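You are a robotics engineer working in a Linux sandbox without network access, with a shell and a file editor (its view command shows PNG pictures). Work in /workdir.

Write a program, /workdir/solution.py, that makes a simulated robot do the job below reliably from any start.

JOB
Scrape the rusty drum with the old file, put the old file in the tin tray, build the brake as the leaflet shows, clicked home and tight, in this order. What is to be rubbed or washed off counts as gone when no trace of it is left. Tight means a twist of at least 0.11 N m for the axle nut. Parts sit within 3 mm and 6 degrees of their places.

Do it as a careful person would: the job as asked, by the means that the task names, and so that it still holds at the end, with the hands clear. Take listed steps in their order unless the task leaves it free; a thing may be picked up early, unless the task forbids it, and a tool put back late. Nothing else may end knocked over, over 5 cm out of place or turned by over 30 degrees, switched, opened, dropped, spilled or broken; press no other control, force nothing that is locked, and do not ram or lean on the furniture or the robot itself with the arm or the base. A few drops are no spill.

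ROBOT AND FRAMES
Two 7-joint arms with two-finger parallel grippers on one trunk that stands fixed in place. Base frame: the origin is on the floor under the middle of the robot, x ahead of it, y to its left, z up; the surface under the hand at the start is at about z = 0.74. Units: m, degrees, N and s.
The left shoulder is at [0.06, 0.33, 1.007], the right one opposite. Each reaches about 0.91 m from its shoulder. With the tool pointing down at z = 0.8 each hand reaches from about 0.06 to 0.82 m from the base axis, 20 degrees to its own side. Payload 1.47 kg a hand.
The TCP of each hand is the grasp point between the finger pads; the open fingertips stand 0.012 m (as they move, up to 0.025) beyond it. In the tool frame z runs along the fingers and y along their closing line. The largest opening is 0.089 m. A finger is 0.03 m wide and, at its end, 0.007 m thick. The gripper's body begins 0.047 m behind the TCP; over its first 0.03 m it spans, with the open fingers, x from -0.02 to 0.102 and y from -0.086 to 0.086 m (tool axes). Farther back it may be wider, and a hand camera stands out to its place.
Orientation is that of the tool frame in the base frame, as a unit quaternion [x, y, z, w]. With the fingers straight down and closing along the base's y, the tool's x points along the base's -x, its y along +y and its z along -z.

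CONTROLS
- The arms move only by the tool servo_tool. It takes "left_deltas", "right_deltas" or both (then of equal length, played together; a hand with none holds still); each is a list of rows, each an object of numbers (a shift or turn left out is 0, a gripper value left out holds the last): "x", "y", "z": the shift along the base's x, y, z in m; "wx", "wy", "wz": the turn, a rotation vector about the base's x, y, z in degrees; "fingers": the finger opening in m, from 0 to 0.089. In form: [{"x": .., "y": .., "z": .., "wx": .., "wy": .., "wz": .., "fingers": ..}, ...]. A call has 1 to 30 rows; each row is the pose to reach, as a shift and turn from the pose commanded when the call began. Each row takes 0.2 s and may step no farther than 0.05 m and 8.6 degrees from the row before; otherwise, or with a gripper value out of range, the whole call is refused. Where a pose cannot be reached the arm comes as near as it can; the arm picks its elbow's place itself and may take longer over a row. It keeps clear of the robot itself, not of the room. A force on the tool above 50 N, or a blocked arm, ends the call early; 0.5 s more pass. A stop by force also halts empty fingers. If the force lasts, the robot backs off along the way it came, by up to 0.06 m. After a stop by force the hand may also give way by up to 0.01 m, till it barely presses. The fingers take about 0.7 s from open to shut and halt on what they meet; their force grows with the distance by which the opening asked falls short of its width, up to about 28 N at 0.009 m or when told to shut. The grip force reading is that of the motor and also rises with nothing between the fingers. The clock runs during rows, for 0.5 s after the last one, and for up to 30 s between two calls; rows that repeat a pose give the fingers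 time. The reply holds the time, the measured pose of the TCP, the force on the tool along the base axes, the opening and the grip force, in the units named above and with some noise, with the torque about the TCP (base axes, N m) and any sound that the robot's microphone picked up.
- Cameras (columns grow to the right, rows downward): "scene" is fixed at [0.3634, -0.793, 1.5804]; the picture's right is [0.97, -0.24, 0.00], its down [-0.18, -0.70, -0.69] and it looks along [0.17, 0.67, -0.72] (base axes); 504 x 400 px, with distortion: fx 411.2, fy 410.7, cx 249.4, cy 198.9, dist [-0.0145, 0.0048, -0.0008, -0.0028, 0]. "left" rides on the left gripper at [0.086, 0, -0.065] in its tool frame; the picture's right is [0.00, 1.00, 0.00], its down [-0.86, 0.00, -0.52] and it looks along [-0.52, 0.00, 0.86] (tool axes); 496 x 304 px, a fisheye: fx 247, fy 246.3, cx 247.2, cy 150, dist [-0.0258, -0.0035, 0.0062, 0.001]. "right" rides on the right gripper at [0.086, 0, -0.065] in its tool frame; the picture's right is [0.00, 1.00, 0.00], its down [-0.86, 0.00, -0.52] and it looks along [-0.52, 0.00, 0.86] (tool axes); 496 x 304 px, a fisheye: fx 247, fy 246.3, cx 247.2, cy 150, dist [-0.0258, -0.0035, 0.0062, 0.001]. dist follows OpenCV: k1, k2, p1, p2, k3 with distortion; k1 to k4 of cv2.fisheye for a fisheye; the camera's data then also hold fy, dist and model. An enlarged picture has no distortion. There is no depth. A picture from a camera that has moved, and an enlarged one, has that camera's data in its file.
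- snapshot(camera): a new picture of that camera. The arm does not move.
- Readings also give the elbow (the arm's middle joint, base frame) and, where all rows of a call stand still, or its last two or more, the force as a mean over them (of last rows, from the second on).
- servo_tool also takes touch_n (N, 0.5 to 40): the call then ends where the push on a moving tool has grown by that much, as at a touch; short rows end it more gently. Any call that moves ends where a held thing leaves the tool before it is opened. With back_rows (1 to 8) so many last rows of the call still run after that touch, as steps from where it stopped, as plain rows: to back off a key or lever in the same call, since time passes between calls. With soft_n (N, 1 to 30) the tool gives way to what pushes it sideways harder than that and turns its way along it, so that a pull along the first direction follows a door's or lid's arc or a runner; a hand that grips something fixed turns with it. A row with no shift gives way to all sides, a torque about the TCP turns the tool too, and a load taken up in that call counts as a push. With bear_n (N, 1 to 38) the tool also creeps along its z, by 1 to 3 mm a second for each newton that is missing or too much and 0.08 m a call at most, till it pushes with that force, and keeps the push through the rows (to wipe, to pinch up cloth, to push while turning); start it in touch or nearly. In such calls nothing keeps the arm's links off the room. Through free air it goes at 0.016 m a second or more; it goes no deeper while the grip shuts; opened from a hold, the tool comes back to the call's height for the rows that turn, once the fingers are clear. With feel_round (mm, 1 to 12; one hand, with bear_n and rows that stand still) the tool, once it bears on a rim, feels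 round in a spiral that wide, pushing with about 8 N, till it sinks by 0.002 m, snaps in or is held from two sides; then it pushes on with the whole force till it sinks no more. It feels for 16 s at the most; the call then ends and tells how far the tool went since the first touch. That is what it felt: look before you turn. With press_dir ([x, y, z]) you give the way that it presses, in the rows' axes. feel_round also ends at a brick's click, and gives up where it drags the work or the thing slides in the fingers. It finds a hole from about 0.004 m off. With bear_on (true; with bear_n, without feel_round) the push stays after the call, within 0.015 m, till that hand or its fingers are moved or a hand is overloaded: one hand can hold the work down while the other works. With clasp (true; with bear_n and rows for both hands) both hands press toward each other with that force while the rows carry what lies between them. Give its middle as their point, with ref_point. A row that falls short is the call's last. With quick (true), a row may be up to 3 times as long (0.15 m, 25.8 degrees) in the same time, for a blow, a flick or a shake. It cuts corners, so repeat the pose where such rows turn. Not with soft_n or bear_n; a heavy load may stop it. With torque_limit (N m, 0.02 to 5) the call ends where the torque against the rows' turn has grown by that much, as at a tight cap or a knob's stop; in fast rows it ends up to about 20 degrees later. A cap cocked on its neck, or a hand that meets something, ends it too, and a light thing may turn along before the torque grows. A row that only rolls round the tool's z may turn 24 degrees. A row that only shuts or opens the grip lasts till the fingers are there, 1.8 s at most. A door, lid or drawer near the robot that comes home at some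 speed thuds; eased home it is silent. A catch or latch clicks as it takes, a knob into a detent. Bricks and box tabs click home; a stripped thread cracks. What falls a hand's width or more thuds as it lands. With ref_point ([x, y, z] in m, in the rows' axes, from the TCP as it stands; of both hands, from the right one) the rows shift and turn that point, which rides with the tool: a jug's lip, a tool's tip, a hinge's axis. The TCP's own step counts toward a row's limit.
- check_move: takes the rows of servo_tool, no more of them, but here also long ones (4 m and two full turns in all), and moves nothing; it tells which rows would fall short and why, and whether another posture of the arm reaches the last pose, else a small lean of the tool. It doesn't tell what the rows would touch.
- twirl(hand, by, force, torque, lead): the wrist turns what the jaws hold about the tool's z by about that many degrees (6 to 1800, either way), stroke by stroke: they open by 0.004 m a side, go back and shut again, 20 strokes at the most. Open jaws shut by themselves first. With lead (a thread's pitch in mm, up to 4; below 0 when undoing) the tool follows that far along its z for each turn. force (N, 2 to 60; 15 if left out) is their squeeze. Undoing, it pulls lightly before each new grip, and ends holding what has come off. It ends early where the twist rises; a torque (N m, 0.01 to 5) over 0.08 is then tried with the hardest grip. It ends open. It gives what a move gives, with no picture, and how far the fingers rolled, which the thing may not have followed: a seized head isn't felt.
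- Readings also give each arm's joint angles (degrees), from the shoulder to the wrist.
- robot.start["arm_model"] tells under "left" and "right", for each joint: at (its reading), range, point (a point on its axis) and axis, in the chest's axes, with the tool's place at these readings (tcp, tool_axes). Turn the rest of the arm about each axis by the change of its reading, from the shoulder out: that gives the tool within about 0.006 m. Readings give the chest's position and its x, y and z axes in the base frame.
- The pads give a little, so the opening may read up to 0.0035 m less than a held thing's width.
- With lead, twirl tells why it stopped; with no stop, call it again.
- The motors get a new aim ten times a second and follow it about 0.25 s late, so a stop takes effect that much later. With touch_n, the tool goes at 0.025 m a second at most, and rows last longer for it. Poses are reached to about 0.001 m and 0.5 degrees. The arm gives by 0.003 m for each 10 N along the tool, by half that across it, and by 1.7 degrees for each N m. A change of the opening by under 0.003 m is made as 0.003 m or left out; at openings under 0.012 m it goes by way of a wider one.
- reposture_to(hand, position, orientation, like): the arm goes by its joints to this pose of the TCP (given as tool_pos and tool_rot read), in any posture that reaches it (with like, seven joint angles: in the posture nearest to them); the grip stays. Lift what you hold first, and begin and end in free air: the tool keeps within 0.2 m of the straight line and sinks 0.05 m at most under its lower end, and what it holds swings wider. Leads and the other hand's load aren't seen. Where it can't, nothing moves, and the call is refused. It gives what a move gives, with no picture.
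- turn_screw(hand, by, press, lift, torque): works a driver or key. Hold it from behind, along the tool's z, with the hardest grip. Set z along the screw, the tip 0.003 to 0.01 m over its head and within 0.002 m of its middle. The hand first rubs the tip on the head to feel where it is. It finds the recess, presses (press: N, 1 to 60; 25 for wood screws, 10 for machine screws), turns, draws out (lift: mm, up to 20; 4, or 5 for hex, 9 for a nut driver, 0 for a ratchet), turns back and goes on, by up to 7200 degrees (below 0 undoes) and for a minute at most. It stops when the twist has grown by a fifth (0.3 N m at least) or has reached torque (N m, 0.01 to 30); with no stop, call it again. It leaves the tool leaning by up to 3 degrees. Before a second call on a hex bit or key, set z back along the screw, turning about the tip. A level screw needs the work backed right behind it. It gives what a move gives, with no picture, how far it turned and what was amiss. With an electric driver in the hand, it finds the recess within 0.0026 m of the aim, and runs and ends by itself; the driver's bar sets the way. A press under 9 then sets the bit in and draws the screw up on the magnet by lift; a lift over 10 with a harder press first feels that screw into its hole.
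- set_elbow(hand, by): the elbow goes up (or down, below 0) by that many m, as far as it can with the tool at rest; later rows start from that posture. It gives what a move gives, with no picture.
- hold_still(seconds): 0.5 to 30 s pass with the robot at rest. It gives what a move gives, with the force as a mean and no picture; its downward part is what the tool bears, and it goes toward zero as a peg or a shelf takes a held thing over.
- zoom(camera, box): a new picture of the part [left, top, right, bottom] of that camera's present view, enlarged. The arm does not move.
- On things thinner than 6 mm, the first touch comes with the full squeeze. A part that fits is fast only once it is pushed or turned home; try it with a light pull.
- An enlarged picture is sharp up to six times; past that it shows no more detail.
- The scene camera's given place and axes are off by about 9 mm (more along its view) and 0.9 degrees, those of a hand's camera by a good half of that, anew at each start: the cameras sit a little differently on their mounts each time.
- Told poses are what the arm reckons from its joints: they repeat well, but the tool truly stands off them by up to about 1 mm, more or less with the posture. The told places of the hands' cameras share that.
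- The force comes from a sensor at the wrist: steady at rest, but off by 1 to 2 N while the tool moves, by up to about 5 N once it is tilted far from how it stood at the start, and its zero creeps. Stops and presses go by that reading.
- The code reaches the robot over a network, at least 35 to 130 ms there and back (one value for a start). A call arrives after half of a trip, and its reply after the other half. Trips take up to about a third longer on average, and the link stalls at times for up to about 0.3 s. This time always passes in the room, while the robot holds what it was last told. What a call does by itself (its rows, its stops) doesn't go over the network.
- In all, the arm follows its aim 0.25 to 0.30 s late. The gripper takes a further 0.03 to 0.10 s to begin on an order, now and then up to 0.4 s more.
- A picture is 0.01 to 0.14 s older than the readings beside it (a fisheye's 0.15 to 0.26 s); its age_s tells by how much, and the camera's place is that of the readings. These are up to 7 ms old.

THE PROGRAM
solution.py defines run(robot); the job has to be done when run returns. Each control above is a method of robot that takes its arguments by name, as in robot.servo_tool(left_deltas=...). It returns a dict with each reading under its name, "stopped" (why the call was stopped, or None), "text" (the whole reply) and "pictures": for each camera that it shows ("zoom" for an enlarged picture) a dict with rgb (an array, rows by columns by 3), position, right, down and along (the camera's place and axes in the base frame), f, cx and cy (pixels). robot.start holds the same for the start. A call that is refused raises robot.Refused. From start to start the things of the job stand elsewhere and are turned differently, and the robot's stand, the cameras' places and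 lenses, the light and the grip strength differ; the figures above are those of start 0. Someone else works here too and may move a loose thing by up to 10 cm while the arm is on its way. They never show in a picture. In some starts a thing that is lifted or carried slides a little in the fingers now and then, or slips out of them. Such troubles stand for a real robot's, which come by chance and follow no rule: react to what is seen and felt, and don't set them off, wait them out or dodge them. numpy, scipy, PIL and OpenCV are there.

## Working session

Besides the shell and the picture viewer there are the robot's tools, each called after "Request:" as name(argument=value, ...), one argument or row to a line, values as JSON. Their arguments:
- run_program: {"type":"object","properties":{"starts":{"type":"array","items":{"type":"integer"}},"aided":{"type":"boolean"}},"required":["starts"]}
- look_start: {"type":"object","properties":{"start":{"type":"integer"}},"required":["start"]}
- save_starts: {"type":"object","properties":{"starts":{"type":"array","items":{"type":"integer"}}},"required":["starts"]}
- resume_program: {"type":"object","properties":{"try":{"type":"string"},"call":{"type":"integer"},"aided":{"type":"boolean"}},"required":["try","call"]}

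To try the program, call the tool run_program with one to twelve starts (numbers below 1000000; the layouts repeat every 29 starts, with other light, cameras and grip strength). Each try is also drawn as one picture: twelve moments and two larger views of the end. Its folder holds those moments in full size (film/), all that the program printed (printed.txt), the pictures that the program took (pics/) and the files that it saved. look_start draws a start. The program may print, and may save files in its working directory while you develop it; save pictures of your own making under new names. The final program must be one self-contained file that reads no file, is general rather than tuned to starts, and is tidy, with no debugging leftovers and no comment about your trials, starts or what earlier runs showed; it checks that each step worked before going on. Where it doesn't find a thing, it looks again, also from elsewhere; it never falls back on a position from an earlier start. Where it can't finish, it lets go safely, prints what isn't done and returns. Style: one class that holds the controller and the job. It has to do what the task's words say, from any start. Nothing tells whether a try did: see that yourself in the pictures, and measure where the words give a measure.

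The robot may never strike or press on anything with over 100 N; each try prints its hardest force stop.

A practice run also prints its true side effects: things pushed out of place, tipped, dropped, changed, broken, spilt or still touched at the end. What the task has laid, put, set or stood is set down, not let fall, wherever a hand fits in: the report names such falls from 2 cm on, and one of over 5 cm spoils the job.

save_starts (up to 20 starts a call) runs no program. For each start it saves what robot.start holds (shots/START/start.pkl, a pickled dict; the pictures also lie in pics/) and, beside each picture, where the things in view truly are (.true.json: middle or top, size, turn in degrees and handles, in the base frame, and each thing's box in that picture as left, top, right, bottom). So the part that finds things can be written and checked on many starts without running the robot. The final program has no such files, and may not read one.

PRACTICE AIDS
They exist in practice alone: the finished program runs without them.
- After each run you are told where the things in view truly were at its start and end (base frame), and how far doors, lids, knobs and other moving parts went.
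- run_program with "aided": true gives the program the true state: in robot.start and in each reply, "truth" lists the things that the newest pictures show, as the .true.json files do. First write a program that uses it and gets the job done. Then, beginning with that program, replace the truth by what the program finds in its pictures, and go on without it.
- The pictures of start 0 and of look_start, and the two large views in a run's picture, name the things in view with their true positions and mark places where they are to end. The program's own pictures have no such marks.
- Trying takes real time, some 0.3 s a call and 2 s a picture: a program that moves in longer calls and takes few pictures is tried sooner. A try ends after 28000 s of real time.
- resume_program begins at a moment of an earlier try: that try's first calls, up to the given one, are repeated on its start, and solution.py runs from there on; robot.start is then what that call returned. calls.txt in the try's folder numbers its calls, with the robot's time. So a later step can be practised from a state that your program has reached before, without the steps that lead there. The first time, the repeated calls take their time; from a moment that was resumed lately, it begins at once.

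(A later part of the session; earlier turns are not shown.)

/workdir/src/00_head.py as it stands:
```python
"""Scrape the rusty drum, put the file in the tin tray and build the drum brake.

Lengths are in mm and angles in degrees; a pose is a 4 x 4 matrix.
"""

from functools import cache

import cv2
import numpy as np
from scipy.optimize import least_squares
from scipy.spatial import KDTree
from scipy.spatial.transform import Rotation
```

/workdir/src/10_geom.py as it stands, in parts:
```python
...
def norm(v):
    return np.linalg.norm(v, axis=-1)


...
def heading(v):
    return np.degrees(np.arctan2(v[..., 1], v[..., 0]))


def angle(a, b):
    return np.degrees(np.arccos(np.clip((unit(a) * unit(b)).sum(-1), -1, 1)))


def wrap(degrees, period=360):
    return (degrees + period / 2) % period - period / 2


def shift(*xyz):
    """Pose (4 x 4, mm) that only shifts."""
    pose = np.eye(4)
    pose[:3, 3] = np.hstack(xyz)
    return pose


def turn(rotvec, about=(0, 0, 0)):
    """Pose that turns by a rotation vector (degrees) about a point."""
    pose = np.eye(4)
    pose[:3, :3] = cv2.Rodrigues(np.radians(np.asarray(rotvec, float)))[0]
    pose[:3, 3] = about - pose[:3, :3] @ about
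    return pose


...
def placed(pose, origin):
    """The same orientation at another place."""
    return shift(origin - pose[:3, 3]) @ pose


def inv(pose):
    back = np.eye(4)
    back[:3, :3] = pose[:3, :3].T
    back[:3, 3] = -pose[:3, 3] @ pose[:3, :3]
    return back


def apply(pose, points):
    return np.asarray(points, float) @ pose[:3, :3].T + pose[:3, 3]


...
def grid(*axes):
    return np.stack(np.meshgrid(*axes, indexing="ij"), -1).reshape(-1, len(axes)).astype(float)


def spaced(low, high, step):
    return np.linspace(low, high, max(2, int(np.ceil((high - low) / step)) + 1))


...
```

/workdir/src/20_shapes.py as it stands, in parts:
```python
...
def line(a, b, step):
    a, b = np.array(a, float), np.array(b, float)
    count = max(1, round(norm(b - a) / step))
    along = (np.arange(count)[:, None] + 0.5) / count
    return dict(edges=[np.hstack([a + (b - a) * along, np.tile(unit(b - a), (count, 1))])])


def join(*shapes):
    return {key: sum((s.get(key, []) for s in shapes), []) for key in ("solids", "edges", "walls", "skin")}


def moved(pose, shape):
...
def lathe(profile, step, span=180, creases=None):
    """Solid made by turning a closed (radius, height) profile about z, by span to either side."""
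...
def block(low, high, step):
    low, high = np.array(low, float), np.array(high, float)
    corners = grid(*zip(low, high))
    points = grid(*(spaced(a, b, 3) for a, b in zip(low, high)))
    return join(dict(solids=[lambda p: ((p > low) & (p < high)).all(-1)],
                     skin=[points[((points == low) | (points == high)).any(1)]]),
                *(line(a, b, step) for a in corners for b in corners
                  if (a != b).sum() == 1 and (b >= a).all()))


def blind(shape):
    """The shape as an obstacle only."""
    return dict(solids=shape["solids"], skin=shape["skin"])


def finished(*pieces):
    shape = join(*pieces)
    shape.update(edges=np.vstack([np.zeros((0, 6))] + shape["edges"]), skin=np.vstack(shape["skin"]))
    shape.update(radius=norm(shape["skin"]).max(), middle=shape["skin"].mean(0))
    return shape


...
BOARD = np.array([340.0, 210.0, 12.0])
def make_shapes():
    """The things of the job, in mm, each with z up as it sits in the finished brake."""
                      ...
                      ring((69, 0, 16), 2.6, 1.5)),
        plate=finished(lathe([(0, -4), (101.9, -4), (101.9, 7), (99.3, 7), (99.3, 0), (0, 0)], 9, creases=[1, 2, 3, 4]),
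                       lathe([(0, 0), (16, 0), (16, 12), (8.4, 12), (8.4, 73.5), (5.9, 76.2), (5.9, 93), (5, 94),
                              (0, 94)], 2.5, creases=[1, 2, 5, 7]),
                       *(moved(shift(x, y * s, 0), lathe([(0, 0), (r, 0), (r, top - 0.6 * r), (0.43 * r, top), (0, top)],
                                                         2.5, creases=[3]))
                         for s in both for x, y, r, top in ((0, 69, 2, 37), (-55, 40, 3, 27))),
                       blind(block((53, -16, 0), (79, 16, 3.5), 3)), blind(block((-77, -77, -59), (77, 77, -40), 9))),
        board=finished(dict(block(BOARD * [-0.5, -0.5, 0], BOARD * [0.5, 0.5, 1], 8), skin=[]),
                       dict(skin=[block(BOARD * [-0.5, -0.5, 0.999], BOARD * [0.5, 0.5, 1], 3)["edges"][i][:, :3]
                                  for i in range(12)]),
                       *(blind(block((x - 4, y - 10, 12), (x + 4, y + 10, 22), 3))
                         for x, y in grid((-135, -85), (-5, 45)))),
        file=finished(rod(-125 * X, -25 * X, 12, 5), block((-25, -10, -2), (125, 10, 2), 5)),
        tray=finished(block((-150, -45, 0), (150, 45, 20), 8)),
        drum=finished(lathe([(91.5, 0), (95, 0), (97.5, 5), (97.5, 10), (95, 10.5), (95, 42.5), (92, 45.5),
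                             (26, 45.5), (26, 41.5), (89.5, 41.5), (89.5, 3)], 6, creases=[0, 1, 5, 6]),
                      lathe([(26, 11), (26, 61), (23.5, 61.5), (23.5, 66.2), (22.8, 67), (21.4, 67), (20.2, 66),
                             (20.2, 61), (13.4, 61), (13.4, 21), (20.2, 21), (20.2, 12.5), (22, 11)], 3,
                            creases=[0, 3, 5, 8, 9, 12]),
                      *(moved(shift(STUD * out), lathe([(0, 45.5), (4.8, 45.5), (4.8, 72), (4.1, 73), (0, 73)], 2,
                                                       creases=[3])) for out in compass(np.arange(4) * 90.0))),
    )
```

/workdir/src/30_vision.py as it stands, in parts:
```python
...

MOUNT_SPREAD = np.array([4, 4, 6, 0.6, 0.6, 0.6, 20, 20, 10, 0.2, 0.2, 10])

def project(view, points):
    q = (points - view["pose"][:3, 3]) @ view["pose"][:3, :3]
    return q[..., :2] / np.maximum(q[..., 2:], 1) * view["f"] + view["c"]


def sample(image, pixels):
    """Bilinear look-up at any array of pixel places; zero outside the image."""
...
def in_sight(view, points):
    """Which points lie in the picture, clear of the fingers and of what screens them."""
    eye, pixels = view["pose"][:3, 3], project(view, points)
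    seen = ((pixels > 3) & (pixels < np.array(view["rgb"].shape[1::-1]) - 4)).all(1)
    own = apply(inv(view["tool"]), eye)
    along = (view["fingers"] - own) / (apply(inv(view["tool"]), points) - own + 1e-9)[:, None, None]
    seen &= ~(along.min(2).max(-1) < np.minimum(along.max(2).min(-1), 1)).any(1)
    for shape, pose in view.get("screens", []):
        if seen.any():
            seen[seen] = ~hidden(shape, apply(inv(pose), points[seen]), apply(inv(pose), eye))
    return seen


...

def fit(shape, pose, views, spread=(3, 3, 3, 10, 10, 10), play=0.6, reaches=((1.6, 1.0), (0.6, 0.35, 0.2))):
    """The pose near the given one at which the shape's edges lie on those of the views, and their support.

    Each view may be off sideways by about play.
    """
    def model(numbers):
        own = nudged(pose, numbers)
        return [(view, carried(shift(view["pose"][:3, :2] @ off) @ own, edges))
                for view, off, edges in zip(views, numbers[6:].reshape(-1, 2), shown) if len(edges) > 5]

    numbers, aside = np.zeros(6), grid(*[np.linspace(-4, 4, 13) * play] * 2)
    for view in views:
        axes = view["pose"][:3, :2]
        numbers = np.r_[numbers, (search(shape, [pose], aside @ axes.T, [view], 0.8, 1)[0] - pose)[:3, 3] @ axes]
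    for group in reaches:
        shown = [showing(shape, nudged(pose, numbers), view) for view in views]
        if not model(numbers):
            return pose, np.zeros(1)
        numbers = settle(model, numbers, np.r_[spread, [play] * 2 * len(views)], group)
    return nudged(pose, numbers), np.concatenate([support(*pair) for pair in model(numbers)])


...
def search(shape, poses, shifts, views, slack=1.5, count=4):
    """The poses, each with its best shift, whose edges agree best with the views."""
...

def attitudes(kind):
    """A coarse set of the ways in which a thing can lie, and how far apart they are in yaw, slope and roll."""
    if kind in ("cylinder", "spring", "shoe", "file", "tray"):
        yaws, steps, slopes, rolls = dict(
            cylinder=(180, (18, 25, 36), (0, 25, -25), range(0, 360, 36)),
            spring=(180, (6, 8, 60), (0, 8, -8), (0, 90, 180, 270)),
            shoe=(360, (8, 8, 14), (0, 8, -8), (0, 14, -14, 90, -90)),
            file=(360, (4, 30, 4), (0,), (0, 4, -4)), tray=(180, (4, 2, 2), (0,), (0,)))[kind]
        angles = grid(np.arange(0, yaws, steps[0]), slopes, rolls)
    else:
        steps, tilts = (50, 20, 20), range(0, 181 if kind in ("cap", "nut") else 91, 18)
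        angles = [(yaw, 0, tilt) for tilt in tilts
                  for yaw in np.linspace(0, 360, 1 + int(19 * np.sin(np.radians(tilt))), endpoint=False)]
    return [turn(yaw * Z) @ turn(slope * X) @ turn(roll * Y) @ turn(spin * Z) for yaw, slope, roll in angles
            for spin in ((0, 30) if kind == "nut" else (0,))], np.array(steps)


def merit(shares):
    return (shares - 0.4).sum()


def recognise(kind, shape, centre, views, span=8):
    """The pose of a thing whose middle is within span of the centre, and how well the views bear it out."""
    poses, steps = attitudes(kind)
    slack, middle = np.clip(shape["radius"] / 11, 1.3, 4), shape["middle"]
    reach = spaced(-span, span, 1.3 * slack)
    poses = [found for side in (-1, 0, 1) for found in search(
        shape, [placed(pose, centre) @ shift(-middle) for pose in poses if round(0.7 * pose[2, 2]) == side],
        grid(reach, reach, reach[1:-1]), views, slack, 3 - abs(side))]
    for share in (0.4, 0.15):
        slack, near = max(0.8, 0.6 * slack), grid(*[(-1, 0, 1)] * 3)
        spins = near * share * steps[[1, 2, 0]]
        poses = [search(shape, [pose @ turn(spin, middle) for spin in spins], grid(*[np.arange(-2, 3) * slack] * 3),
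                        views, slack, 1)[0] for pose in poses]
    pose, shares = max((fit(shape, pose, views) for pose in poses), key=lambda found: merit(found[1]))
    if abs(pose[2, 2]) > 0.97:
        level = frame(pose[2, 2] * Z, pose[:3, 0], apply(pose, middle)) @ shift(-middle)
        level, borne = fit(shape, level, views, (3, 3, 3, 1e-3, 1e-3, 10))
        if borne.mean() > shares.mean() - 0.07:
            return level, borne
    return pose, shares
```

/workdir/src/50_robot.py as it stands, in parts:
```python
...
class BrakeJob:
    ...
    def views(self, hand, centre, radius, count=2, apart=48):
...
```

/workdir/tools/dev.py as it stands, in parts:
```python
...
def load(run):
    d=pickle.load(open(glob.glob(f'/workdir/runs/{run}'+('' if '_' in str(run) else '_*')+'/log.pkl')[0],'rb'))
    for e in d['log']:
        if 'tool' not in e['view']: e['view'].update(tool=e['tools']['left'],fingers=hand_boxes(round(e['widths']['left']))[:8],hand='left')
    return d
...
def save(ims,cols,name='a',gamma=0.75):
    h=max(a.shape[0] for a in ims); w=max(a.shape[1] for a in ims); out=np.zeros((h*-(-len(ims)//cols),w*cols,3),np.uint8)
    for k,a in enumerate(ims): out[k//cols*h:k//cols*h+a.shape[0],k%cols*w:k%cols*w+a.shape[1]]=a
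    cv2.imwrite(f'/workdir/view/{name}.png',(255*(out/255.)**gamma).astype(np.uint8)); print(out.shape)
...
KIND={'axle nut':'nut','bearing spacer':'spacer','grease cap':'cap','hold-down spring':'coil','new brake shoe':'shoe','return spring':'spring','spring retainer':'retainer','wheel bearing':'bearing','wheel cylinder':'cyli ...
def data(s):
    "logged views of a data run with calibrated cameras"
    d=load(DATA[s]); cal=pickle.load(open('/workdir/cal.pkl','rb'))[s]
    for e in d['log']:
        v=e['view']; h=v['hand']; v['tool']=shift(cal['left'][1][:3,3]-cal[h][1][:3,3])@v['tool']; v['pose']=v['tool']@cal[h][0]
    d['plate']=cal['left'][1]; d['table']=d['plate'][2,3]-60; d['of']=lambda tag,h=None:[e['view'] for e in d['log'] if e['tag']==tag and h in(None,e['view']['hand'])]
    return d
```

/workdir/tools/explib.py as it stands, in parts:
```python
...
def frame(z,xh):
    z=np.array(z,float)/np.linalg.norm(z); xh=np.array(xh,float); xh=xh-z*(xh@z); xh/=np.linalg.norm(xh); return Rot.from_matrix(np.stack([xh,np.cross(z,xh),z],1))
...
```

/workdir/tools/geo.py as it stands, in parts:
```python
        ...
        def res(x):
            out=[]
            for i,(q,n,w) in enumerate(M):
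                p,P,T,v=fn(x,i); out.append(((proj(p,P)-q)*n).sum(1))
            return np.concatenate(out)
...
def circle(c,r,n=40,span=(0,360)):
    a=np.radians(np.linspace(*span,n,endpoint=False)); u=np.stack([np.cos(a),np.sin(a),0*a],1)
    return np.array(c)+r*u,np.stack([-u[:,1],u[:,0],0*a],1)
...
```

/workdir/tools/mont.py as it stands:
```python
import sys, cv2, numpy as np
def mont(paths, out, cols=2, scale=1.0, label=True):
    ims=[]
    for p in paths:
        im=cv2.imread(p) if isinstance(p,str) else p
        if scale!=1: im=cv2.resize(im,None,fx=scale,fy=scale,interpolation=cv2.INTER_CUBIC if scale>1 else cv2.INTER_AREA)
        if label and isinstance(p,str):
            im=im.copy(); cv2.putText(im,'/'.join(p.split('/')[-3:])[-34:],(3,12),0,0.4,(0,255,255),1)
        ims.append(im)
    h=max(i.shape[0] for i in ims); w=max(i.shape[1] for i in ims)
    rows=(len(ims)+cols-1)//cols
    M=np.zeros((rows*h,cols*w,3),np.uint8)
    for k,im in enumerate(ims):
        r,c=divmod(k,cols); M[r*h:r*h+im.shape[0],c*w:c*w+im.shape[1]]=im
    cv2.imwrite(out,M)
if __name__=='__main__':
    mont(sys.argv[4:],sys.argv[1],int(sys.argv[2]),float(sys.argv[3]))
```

View /workdir/view/a.png

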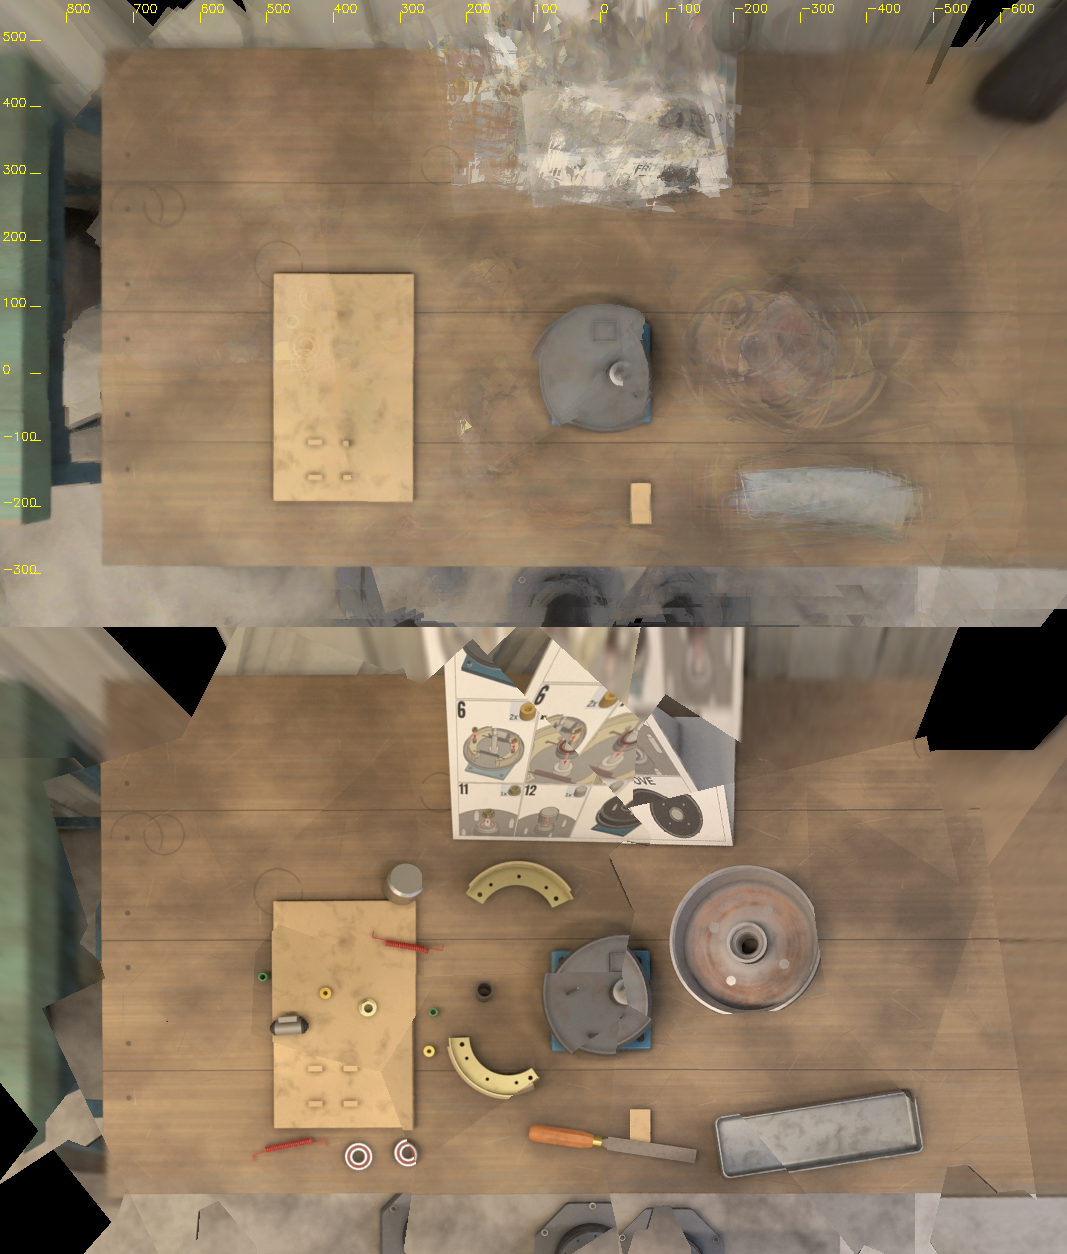

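```bash
cd /workdir
cat > m28.py <<'EOF'
exec(open('tools/dev.py').read())
S=make_shapes(); ims=[]
# file, tray, block, board rests, leaflet in close views
for s in (0,6,9):
    d=data(s)
    for v in d['of']('file'): ims.append(v['rgb'][...,::-1])
save(ims,3,gamma=0.8)
EOF
python3 m28.py
```

```text
(992, 1488, 3)
```

View /workdir/view/a.png

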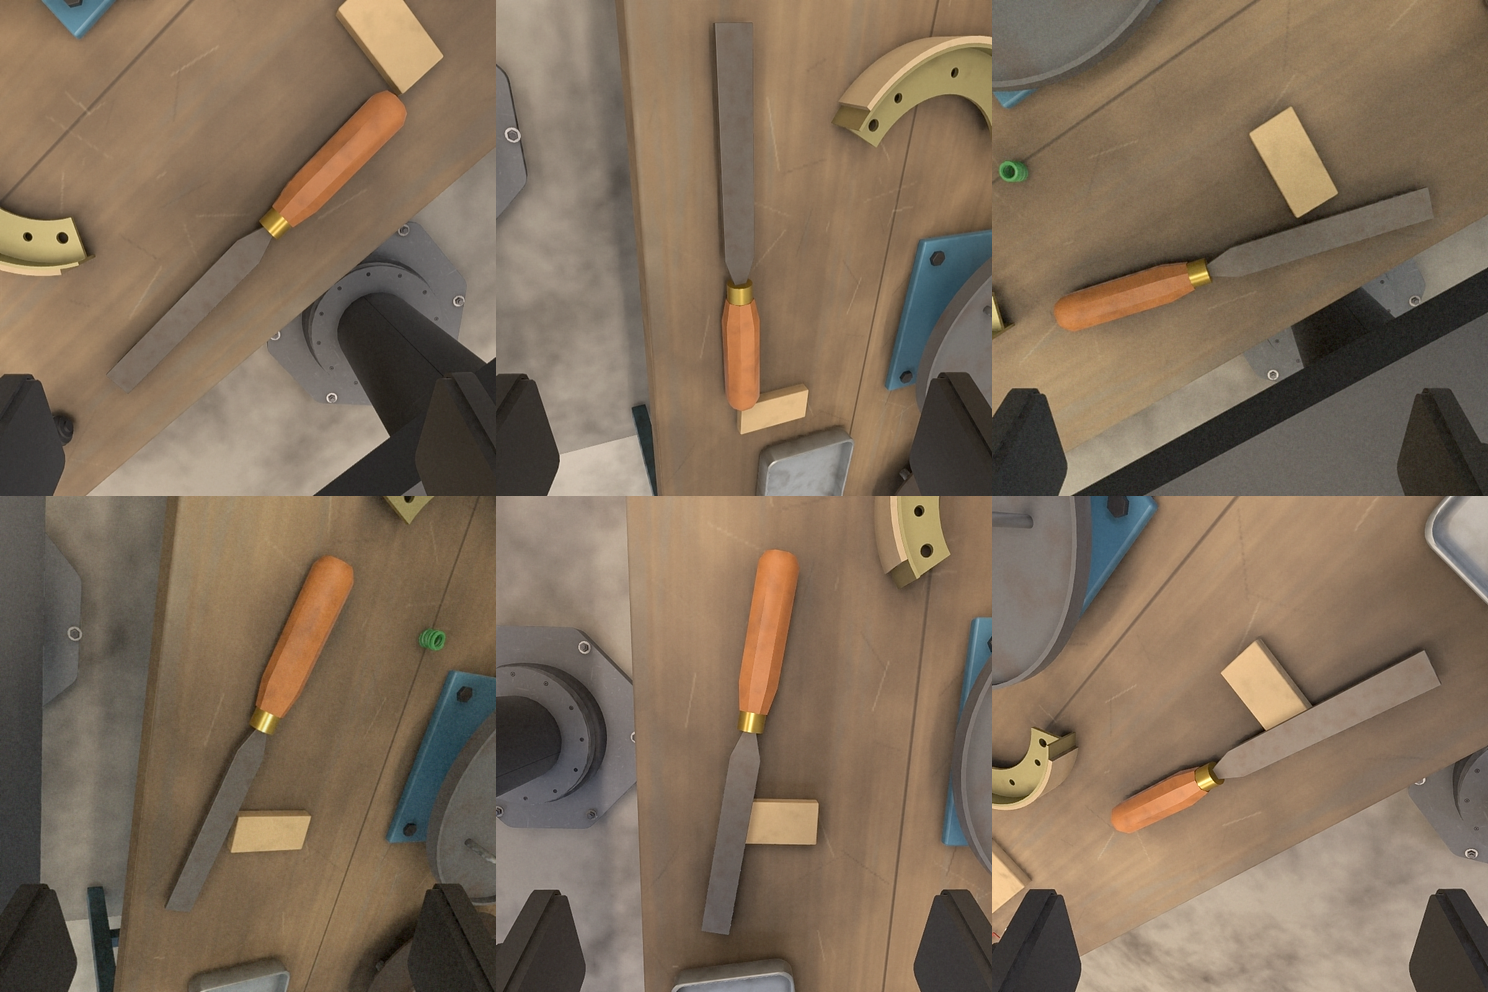

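```bash
cd /workdir; cat > m28.py <<'EOF'
exec(open('tools/dev.py').read())
S=make_shapes(); ims=[]
def rect(v,pose,hx,hy,z,res=0.25,step=10):
    xs=np.arange(-hx,hx,res); ys=np.arange(hy,-hy,-res); g=grid(ys,xs,[z])[:,[1,0,2]].reshape(len(ys),len(xs),3)
    a=np.ascontiguousarray(sample(v['rgb'],project(v,apply(pose,g))).astype(np.uint8)[...,::-1])
    for x in range(-hx//step*step,hx,step):
        for y in range(-hy//step*step,hy,step): cv2.circle(a,(int((x+hx)/res),int((hy-y)/res)),1,(0,255,255) if x%50==0 or y==0 else (255,0,255),-1)
    return a
d=data(9); E=[e for e in d['log'] if e['tag']=='file']; t=E[0]['truth']; P=shift(1000*np.array(t['centre']))@turn(t['yaw']*Z)
for e in E: ims.append(rect(e['view'],P,180,22,0))
t=[t for t in d['truth'] if t['name']=='tray'][0]; P=shift(1000*np.array(t['top'])-4*Z)@turn(t['yaw']*Z)
for v in d['of']('tile','right')[:1]: ims.append(rect(v,P,180,55,20))
B=shift(d['plate'][:3,3]+(-20,385,-60))
a=np.hstack([rect(E[0]['view'],shift(d['plate'][:3,3]+(-195,-60,-60)),60,50,10)]+[rect(v,B@shift(-110,20,0),60,50,21) for v in d['of']('tile','left')[2:4]]); ims.append(a)
cv2.imwrite('view/a.png',(255*(np.vstack(ims)/255.)**0.8).astype(np.uint8))
EOF
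python3 m28.py
```

```text
(no output)
```

View /workdir/view/a.png

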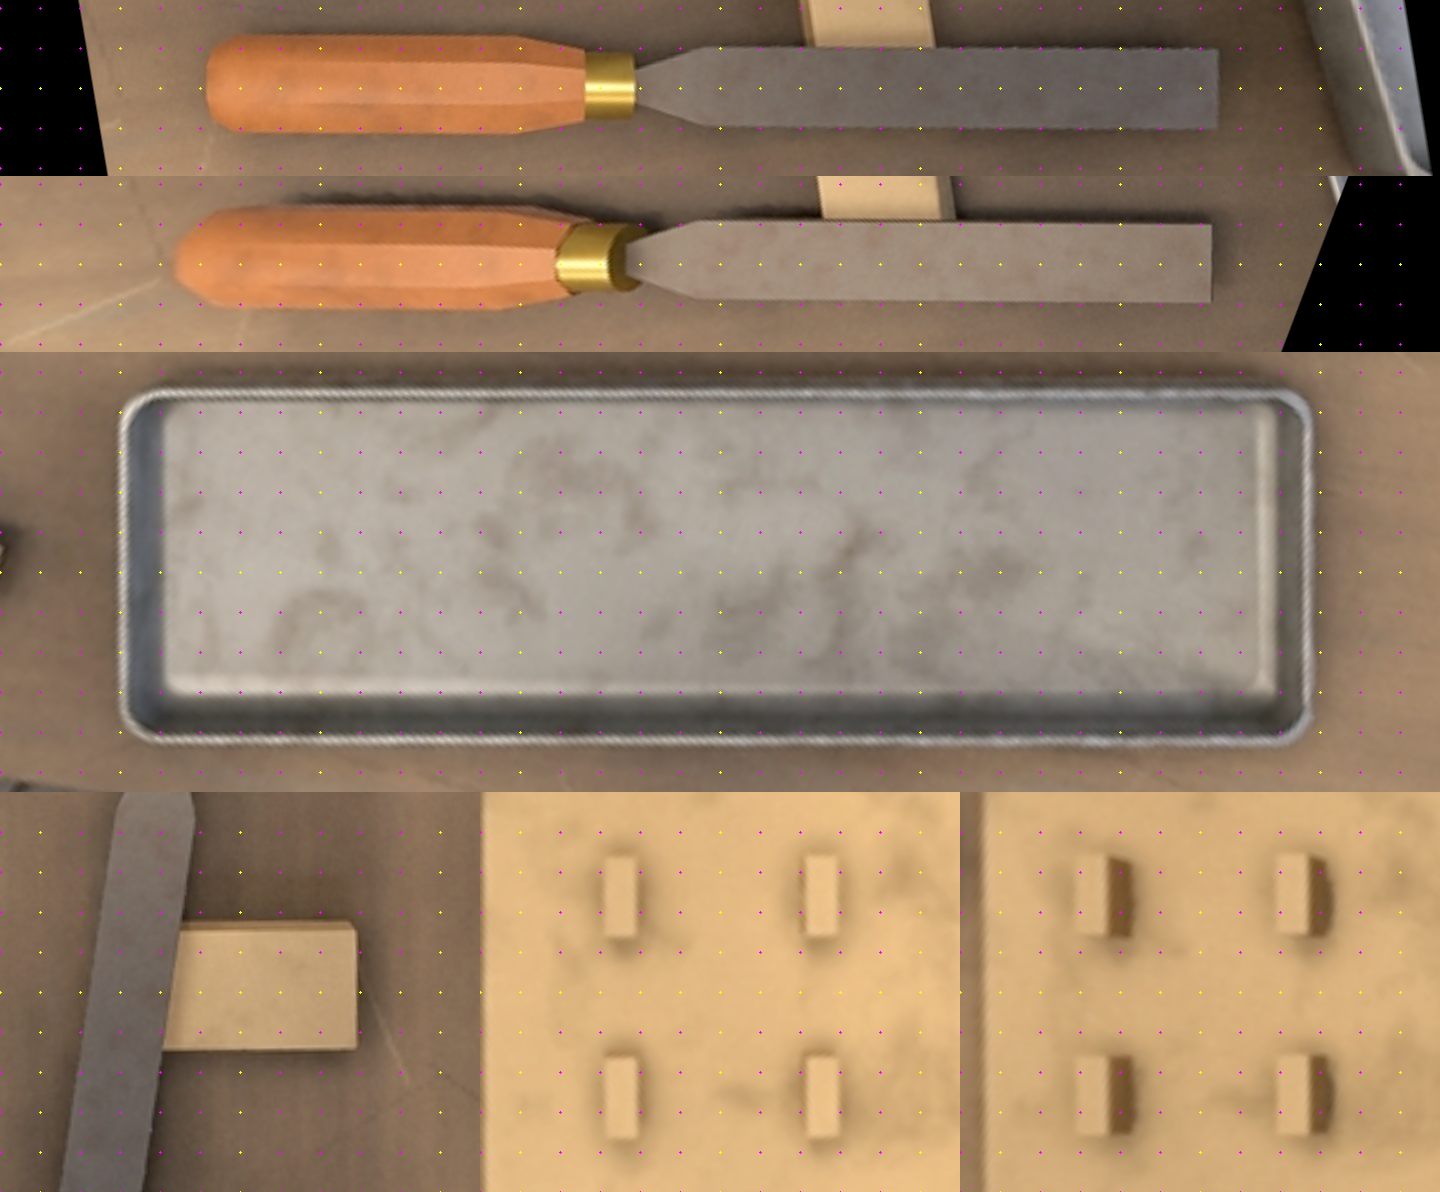

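```bash
cd /workdir; python3 - <<'EOF'
s=open('src/20_shapes.py').read()
s=s.replace("points = grid(*(spaced(a, b, 3) for a, b in zip(low, high)))","points = grid(*(spaced(a, b, max(3, step / 2)) for a, b in zip(low, high)))")
a=s.index("        board=finished("); b=s.index("        drum=finished(")
s=s[:a]+'''        board=finished(loop(*BOARD[:2] / 2, BOARD[2], 3),
                       *(blind(block((x - 4, y - 10, 12), (x + 4, y + 10, 22), 3))
                         for x, y in grid((-135, -85), (-5, 45)))),
        block=finished(block((-30, -15, 0), (30, 15, 10), 4)),
        leaflet=finished(moved(turn(30 * Y), block((0, -210, 0), (1, 210, 297), 12)),
                         blind(block((50, -210, 0), (210, 210, 80), 24))),
        file=finished(moved(frame(X, Y), lathe([(0, -125), (7, -125), (12, -118), (12, -51), (9, -33), (8, -33), (8, -21),
                                                (0, -21)], 3, creases=[1, 5, 6])),
                      block((-5, -10, -2), (125, 10, 2), 5), blind(block((-21, -6, -2), (-5, 6, 2), 5))),
        tray=finished(loop(149, 44.5, 19, 6), loop(146.5, 42, 19, 6),
                      *(blind(block((x, y, 0), (x + 2 + 296 * long, y + 89 - 87 * long, 20), 6))
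                        for x, y, long in ((-149, -44.5, 0), (147, -44.5, 0), (-149, -44.5, 1), (-149, 42.5, 1)))),
'''+s[b:]
s=s.replace('''def blind(shape):''','''def loop(x, y, height, step):
    """The edges of a level rectangle that reaches x and y to either side."""
    corners = np.array([(x, y, height), (-x, y, height), (-x, -y, height), (x, -y, height)])
    edges = [line(a, b, step)["edges"][0] for a, b in zip(corners, np.roll(corners, 1, 0))]
    return dict(edges=edges, skin=[edge[:, :3] for edge in edges])


def blind(shape):''')
open('src/20_shapes.py','w').write(s)

s=open('src/30_vision.py').read()
a=s.index("def attitudes")
s=s[:a]+'''def attitudes(kind):
    """A coarse set of the ways in which a thing can lie, and how far apart they are in slope, roll and yaw."""
    if kind in ("cylinder", "spring", "shoe", "file"):
        yaws, steps, slopes, rolls = dict(
            cylinder=(180, (25, 36, 18), (0, 25, -25), range(0, 360, 36)),
            spring=(180, (8, 60, 6), (0, 8, -8), (0, 90, 180, 270)),
            shoe=(360, (8, 14, 8), (0, 8, -8), (0, 14, -14, 90, -90)),
            file=(360, (30, 4, 4), (0,), (0, 4, -4)))[kind]
        angles = grid(np.arange(0, yaws, steps[2]), slopes, rolls)
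    else:
        steps, tilts = (20, 20, 50), range(0, 181 if kind in ("cap", "nut") else 91, 18)
        angles = [(yaw, 0, tilt) for tilt in tilts
                  for yaw in np.linspace(0, 360, 1 + int(19 * np.sin(np.radians(tilt))), endpoint=False)]
    return [turn(yaw * Z) @ turn(slope * X) @ turn(roll * Y) @ turn(spin * Z) for yaw, slope, roll in angles
            for spin in ((0, 30) if kind == "nut" else (0,))], np.array(steps)


def sharpen(shape, poses, steps, views, slack):
    """The best of some coarse poses, made exact, and its support; steps tells how far off their turn may be."""
    middle, free = shape["middle"], np.any(steps[:2])
    for share in (0.4, 0.15):
        slack = max(0.8, 0.6 * slack)
        spins, near = np.unique(grid(*[(-share, 0, share)] * 3) * steps, axis=0), np.arange(-2, 3) * slack
        poses = [search(shape, [pose @ turn(spin, middle) for spin in spins], grid(near, near, near if free else [0]),
                        views, slack, 1)[0] for pose in poses]
    pose, shares = max((fit(shape, pose, views, FREE if free else LEVEL) for pose in poses),
                       key=lambda found: (found[1] - 0.4).sum())
    if free and abs(pose[2, 2]) > 0.97:
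        level = frame(pose[2, 2] * Z, pose[:3, 0], apply(pose, middle)) @ shift(-middle)
        level, borne = fit(shape, level, views, LEVEL)
        if borne.mean() > shares.mean() - 0.07:
            return level, borne.mean()
    return pose, shares.mean()


def recognise(kind, shape, centre, views, span=8, like=None):
    """The pose and support of a thing whose middle is within span of the centre, and whose turn is like this."""
    poses, steps = attitudes(kind)
    if like is not None:
        poses = [pose for pose in poses if angle(pose[:3, 1], like[:3, 1]) < 17 or kind not in ("shoe", "file")]
    slack = np.clip(shape["radius"] / 11, 1.3, 4)
    reach = spaced(-span, span, 1.3 * slack)
    poses = [found for side in (-1, 0, 1) for found in search(
        shape, [placed(pose, centre) @ shift(-shape["middle"]) for pose in poses if round(0.7 * pose[2, 2]) == side],
        grid(reach, reach, reach[1:-1]), views, slack, 3 - abs(side))]
    return sharpen(shape, poses, steps, views, slack)


def locate(shape, pose, views, spans, swing):
    """The pose and support of a big thing that stands level, within these spans (x, y) and swing of this pose."""
    slack = np.clip(max(spans) / 15, 2, 6)
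    yaws, places = np.unique(spaced(-swing, swing, 0.6 * slack)), grid(*(spaced(-s, s, slack) for s in spans), [0])
    return sharpen(shape, search(shape, [pose @ turn(yaw * Z) for yaw in yaws], places, views, slack, 3),
                   np.array([0, 0, 0.7 * slack * bool(swing)]), views, slack)


def tints(view):
    """Redness, yellowness and brightness of each pixel (as logarithms) against its wide surroundings."""
    if "tints" not in view:
        red, green, blue = np.moveaxis(np.log(cv2.GaussianBlur(view["rgb"].astype(np.float32), (0, 0), 0.8) + 6), -1, 0)
        tint = np.dstack([red - green, (red + green) / 2 - blue, green])
        usual = median_filter(cv2.resize(tint, (62, 62), interpolation=cv2.INTER_AREA), (17, 17, 1), mode="reflect")
        view["tints"] = tint - cv2.resize(usual, tint.shape[1::-1])
    return view["tints"]


def ramp(values, low, high):
    return np.clip((values - low) / (high - low), 0, 1)


def stamp(pixels, size, radius):
    """A mask of this size with a dot at each of the pixel places."""
    mask = np.zeros(np.add(size, 2), np.uint8)
    col, row = np.clip(np.round(pixels) + 1, 0, np.add(size[::-1], 1)).astype(int).T
    mask[row, col] = 1
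    return cv2.dilate(mask[1:-1, 1:-1], cv2.getStructuringElement(cv2.MORPH_ELLIPSE, (2 * radius + 1,) * 2))


def colour_map(spots, views, screens):
    """How much each spot looks, from all sides, like something odd, green, red, dark or grey."""
    total, count = 0, 0
    for view in views:
        pixels, (red, yellow, bright) = project(view, spots), np.moveaxis(tints(view), -1, 0)
        looks = np.dstack([ramp(norm(np.dstack([red / 0.06, yellow / 0.12, np.minimum(bright, 0) / 0.45])), 0.7, 1.7),
                           ramp(-red, 0.2, 0.4), ramp(red, 0.1, 0.3), ramp(-bright, 0.35, 0.8), ramp(-yellow, 0.1, 0.25)])
        covered = sample(stamp(project(view, screens), red.shape, 5), pixels)
        seen = in_sight(view, spots)[:, None] & (covered == 0)
        total, count = total + seen * np.hstack([sample(looks[..., :4], pixels), sample(looks[..., 4], pixels)]), count + seen
    return dict(zip(("odd", "green", "red", "dark", "grey"), (total / (count + 0.3)).T))


def best_footprint(kind, shape, field):
    """Where on a map with cells of CELL mm the thing's footprint fits best: score, cell and turn."""
    poses = [pose for pose in attitudes(kind)[0] if abs(pose[2, 1]) < 0.01 and pose[2, 2] > -0.4
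             and (pose[2, 2] > 0.9999) != (kind == "cylinder")]
    half, best = int(shape["radius"] / CELL) + 8, (-np.inf, None, None)
    for pose in poses:
        cells = apply(pose, shape["skin"] - shape["middle"])[:, 1::-1] / CELL + half
        inner = cv2.erode(stamp(cells, (2 * half + 1,) * 2, 1), np.ones((2, 2)))
        outer = stamp(cells, inner.shape, 5) - stamp(cells, inner.shape, 2)
        score = cv2.filter2D(field, -1, inner / inner.sum() - 0.7 * outer / outer.sum(), borderType=cv2.BORDER_CONSTANT)
        if score.max() > best[0]:
            best = score.max(), score.argmax(), pose
    return best
'''
s=s.replace("MOUNT_SPREAD = np","FREE, LEVEL = (3, 3, 3, 10, 10, 10), (3, 3, 3, 1e-3, 1e-3, 10)\nCELL = 2\nMOUNT_SPREAD = np").replace("spread=(3, 3, 3, 10, 10, 10), play","spread=FREE, play")
s=s.replace('''    own = apply(inv(view["tool"]), eye)
    along = (view["fingers"] - own) / (apply(inv(view["tool"]), points) - own + 1e-9)[:, None, None]
    seen &= ~(along.min(2).max(-1) < np.minimum(along.max(2).min(-1), 1)).any(1)
''','''    own = apply(inv(view["tool"]), eye)
    along = (view["fingers"] - own) / (apply(inv(view["tool"]), points[seen]) - own + 1e-9)[:, None, None]
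    seen[seen] = ~(along.min(2).max(-1) < np.minimum(along.max(2).min(-1), 1)).any(1)
''')
open('src/30_vision.py','w').write(s)
EOF
sed -i 's/^from scipy.optimize/from scipy.ndimage import median_filter\nfrom scipy.optimize/' src/00_head.py
cat > m29.py <<'EOF'
exec(open('tools/dev.py').read())
from multiprocessing import Pool
S=make_shapes(); cv2.setNumThreads(1)
def one(s):
    d=data(s); t0=time.time(); B=shift(d['plate'][:3,3]-60*Z); L=d['of']('tile','left'); R=d['of']('tile','right'); o=['s%d'%s]; K={}
    T={}
    for t in d['truth']: T.setdefault(KIND.get(t['name'],t['name']),[]).append(t)
    K['board'],q=locate(S['board'],B@shift(-20,385,0),L,(12,12),2); o.append('board %s %.1f q%.2f'%((K['board']-B)[:3,3].round(1),heading(K['board'][:3,0]),q))
    K['leaflet'],q=locate(S['leaflet'],B@shift(270,-30,0),d['of']('start'),(90,170),15); o.append('leaf %s %.0f q%.2f'%((K['leaflet']-B)[:3,3].round(0),heading(K['leaflet'][:3,0]),q))
    p,q=locate(S['leaflet'],K['leaflet'],L+R+d['of']('cal'),(20,20),4); o.append('-> %s %.0f q%.2f'%((p-K['leaflet'])[:3,3].round(0),heading(p[:3,0]),q)); K['leaflet']=p
    K['drum'],q=locate(S['drum'],B@shift(50,-300,73)@turn(180*X),R,(170,170),0); o.append('drum %s q%.2f'%((K['drum'][:3,3]-36.5*Z-1000*np.array(T['drum'][0]['centre'])).round(1),q))
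    t=[t for t in T['tray'] if 'top' in t][0]
    K['tray'],q=locate(S['tray'],B@shift(-160,-320,0)@turn(90*Z),R,(120,160),45); o.append('tray %s %.1f q%.2f'%((K['tray'][:3,3]+4*Z-1000*np.array(t['top'])).round(1),wrap(heading(K['tray'][:3,0])-t['yaw'],180),q))
    K['plate']=d['plate']; K['block']=B@shift(-196,-59,0)
    print(' | '.join(o),'%.0fs'%(time.time()-t0),flush=True); return K
pickle.dump(Pool(2).map(one,range(11)),open('big.pkl','wb'))
EOF
export OMP_NUM_THREADS=1 OPENBLAS_NUM_THREADS=1; python3 m29.py
```

```text
s0 | board [-20.9 384.5  -1.5] -0.2 q0.49 | leaf [ 248. -106.   -4.] 5 q0.70 | -> [ 3. -7.  1.] 5 q0.62 | drum [ 0.1 -0.7  1.4] q0.87 | tray [ 1.2 -0.2  1.4] -0.1 q0.89 9s
s2 | board [-19.6 384.5  -0.9] -0.2 q0.93 | leaf [255.  12.   0.] 6 q0.67 | -> [-0. -0.  5.] 6 q0.78 | drum [-0.1  1.   2.1] q0.89 | tray [1.3 0.5 2. ] 0.6 q0.93 9s
s3 | board [-18.6 386.5  -1.4] -0.3 q0.83 | leaf [248. -13.   0.] -11 q0.61 | -> [-4.  1.  2.] -11 q0.72 | drum [ 1.  -0.4  2.2] q0.87 | tray [ 2.2 -1.6  2.1] 0.4 q0.90 9s
s1 | board [-19.5 385.5  -1.4] -0.1 q0.97 | leaf [258.  22.  -2.] 5 q0.64 | -> [-4.  7.  4.] 6 q0.64 | drum [-1.1 -1.3  1.1] q0.86 | tray [-2.2  2.   1.2] -0.5 q0.90 9s
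s4 | board [-20.8 384.5  -1.7] 0.2 q0.93 | leaf [ 244. -101.    1.] 2 q0.79 | -> [ 0. -1.  3.] 2 q0.83 | drum [-0.4  0.5  1.7] q0.87 | tray [0.6 1.8 1.9] 0.3 q0.91 9s
s6 | board [-19.8 386.   -2. ] -0.3 q0.92 | leaf [ 255. -113.    2.] 6 q0.64 | -> [1. 3. 3.] 7 q0.80 | drum [-0.1  0.6  1.3] q0.88 | tray [0.3 2.1 0.2] 0.1 q0.89 9s
s5 | board [-19.9 385.   -2. ] 0.0 q0.94 | leaf [245.  99.   1.] 7 q0.73 | -> [2. 0. 5.] 7 q0.84 | drum [-0.3 -0.   1.6] q0.76 | tray [ 1.2 -1.1  1.3] 0.5 q0.80 9s
s7 | board [-18.6 385.3  -2. ] -0.2 q0.91 | leaf [233.  73.   3.] -2 q0.70 | -> [4. 5. 1.] -2 q0.87 | drum [-0.7 -0.5  2. ] q0.77 | tray [ 0.5 -0.2  1.4] 0.1 q0.85 9s
s8 | board [-20.7 385.3  -2. ] 0.1 q0.91 | leaf [275.  76.   1.] -2 q0.81 | -> [-2.  0.  4.] -1 q0.85 | drum [-1.2 -0.3  1.5] q0.87 | tray [ 0.5 -1.1  1.3] -0.2 q0.86 9s
s10 | board [-19.3 385.6  -1.8] -0.1 q0.95 | leaf [239. -80.   4.] -7 q0.91 | -> [4. 1. 1.] -7 q0.94 | drum [-0.8 -0.4  1.6] q0.87 | tray [-1.  -0.3  1.8] -0.1 q0.87 9s
s9 | board [-20.5 384.7  -0.7] 0.3 q0.88 | leaf [236.  10.   0.] -1 q0.74 | -> [1. 1. 4.] -1 q0.76 | drum [0.4 0.4 1.2] q0.89 | tray [1.5 1.4 2. ] -0.1 q0.90 9s
```

```bash
cd /workdir; python3 - <<'EOF'
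s=open('src/30_vision.py').read()
s=s.replace("fit(shape, pose, views, FREE if free else LEVEL)","fit(shape, pose, views, FREE if free else STANDING)")
s=s.replace("FREE, LEVEL = (3, 3, 3, 10, 10, 10), (3, 3, 3, 1e-3, 1e-3, 10)","FREE, LEVEL, STANDING = (3, 3, 3, 10, 10, 10), (3, 3, 3, 1e-3, 1e-3, 10), (3, 3, 1e-3, 1e-3, 1e-3, 10)")
open('src/30_vision.py','w').write(s)
EOF
export OMP_NUM_THREADS=1 OPENBLAS_NUM_THREADS=1; python3 m29.py | cut -c1-60 | head -4
cat > m30.py <<'EOF'
exec(open('tools/dev.py').read())
from multiprocessing import Pool
S=make_shapes(); cv2.setNumThreads(1); BIG=pickle.load(open('big.pkl','rb'))
LOOKS=dict(file='odd',shoe='odd',spring='red',cap='grey',bearing='odd',cylinder='odd',spacer='dark',coil='green',nut='odd',retainer='odd'); N=dict(shoe=2,spring=2,bearing=2,coil=2,retainer=2)
def one(s):
    d=data(s); t0=time.time(); K=BIG[s]; B=shift(d['plate'][:3,3]-60*Z); V=d['of']('tile'); o=[]
    xs,ys=np.arange(-284,400,CELL),np.arange(-250,742,CELL); spots=apply(B,grid(xs,ys,[5])); spots[(np.abs(apply(inv(K['board']),spots)[:,:2])<BOARD[:2]/2).all(1),2]+=12
    scr=np.vstack([apply(p,S[k]['skin']) for k,p in K.items() if k not in('board','block')]); M=colour_map(spots,V,scr); M={k:np.float32(m.reshape(len(xs),-1)) for k,m in M.items()}; t1=time.time()-t0
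    pic=np.dstack([M['odd']*0.4+0.6*M['grey'],M['odd']*0.4+0.6*M['green'],M['odd']*0.4+0.6*M['red']])*255; free=np.ones_like(M['odd']); res=[]
    for k,look in LOOKS.items():
        for n in range(N.get(k,1)):
            sc,cell,att=best_footprint(k,S[k],M[look]*free); c=spots[cell].copy(); sk=apply(att,S[k]['skin']-S[k]['middle']); c[2]+=-5-sk[:,2].min()
            vs=sorted([v for v in V if in_sight(v,c+sk[::20]).mean()>0.8],key=lambda v:norm(v['pose'][:3,3]-c))[:3]
            for v in vs: v['screens']=[(S['plate'],K['plate'])]
            p,q=recognise(k,S[k],c,vs,8,att) if vs else (placed(att,c),0)
            for v in vs: del v['screens']
            cells=(apply(inv(B)@p,S[k]['skin'])[:,1::-1]-(ys[0],xs[0]))/CELL; free*=1-stamp(cells,free.shape,2)
            sk=S[k]['skin']; mid=apply(p,(sk.min(0)+sk.max(0))/2); T=[t for t in d['truth'] if KIND.get(t['name'])==k]
            t=min(T,key=lambda t:norm(1000*np.array(t['centre'])-mid)) if T else None; e=norm(1000*np.array(t['centre'])-mid) if t else -1
            f=lambda a:min(a,180-a) if k not in('nut','cap','cylinder','spring') else a; te=abs(f(angle(p[:3,2],Z))-f(t['tilt'])) if t else 0
            res.append((k,sc,q,e,te,len(vs))); cv2.putText(pic,k[:3],(cell%len(ys)+6,cell//len(ys)),0,0.35,(0,255,255))
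    print('s%d'%s,'%.0f/%.0fs'%(t1,time.time()-t0),'; '.join('%s sc%.2f q%.2f e%.0f t%.0f n%d'%r for r in res if r[3]>3.5 or r[4]>12 or r[3]<0),flush=True); return res,pic.astype(np.uint8)
R=Pool(2).map(one,range(11)); save([r[1] for r in R[:9]],3,gamma=1)
for k in LOOKS:
    a=np.array([x[1:4] for r in R for x in r[0] if x[0]==k and 0<=x[3]<=3.5]); print(k,len(a),'score %.2f..%.2f q %.2f..%.2f e %.1f'%(a[:,0].min(),a[:,0].max(),a[:,1].min(),a[:,1].max(),a[:,2].mean()))
EOF
python3 m30.py
```

```text
s2 | board [-19.5 384.4  -0. ] -0.2 q0.92 | leaf [255.  12. 
s0 | board [-20.3 384.2  -0. ] -0.2 q0.50 | leaf [ 244. -104
s3 | board [-18.6 386.   -0. ] -0.2 q0.82 | leaf [248. -13. 
s1 | board [-19.5 385.4  -0. ] -0.1 q0.91 | leaf [256.  23. 
s0 2/41s spring sc0.67 q0.81 e3 t24 n3; cylinder sc0.81 q0.71 e4 t1 n3; coil sc0.83 q0.73 e2 t18 n2; nut sc0.70 q0.63 e10 t0 n3; retainer sc0.88 q0.59 e6 t16 n3
s2 2/42s spring sc0.70 q0.74 e2 t18 n2; cap sc0.58 q0.45 e760 t116 n3; nut sc0.79 q0.49 e658 t103 n3
s1 2/44s cap sc0.53 q0.43 e766 t107 n3
s3 2/45s shoe sc0.64 q0.79 e4 t0 n2; spring sc0.73 q0.85 e4 t10 n3; coil sc0.81 q0.82 e5 t0 n3; coil sc0.78 q0.76 e4 t5 n3; retainer sc0.90 q0.82 e4 t0 n3; retainer sc0.85 q0.74 e5 t0 n3
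s4 2/44s cap sc0.55 q0.81 e-1 t0 n3
s6 2/45s spring sc0.68 q0.78 e5 t3 n3; cap sc0.54 q0.72 e-1 t0 n3; nut sc0.73 q0.40 e542 t64 n3; retainer sc0.81 q0.53 e2 t90 n3
s5 2/45s cap sc0.59 q0.76 e-1 t0 n3
s7 2/42s spring sc0.70 q0.93 e1 t13 n2
s10 2/47s cap sc0.55 q0.84 e-1 t0 n3
s8 2/48s spring sc0.73 q0.85 e2 t15 n3; cap sc0.47 q0.43 e-1 t0 n3; bearing sc0.74 q0.71 e3 t24 n3; cylinder sc0.71 q0.37 e656 t37 n3
s9 2/47s shoe sc0.59 q0.75 e4 t0 n3; spring sc0.65 q0.90 e2 t13 n3; nut sc0.78 q0.69 e4 t0 n3
(1026, 1488, 3)
file 11 score 0.64..0.78 q 0.68..0.87 e 1.7
shoe 20 score 0.57..0.70 q 0.68..0.82 e 1.9
spring 20 score 0.65..0.81 q 0.74..0.93 e 1.7
cap 4 score 0.50..0.53 q 0.68..0.85 e 2.0
bearing 22 score 0.73..0.87 q 0.70..0.85 e 1.7
cylinder 9 score 0.78..0.87 q 0.70..0.87 e 1.5
spacer 11 score 0.50..0.69 q 0.58..0.85 e 1.4
coil 20 score 0.75..0.91 q 0.62..0.94 e 1.2
nut 7 score 0.65..0.82 q 0.73..0.86 e 1.5
retainer 19 score 0.81..0.95 q 0.53..0.86 e 1.2
```

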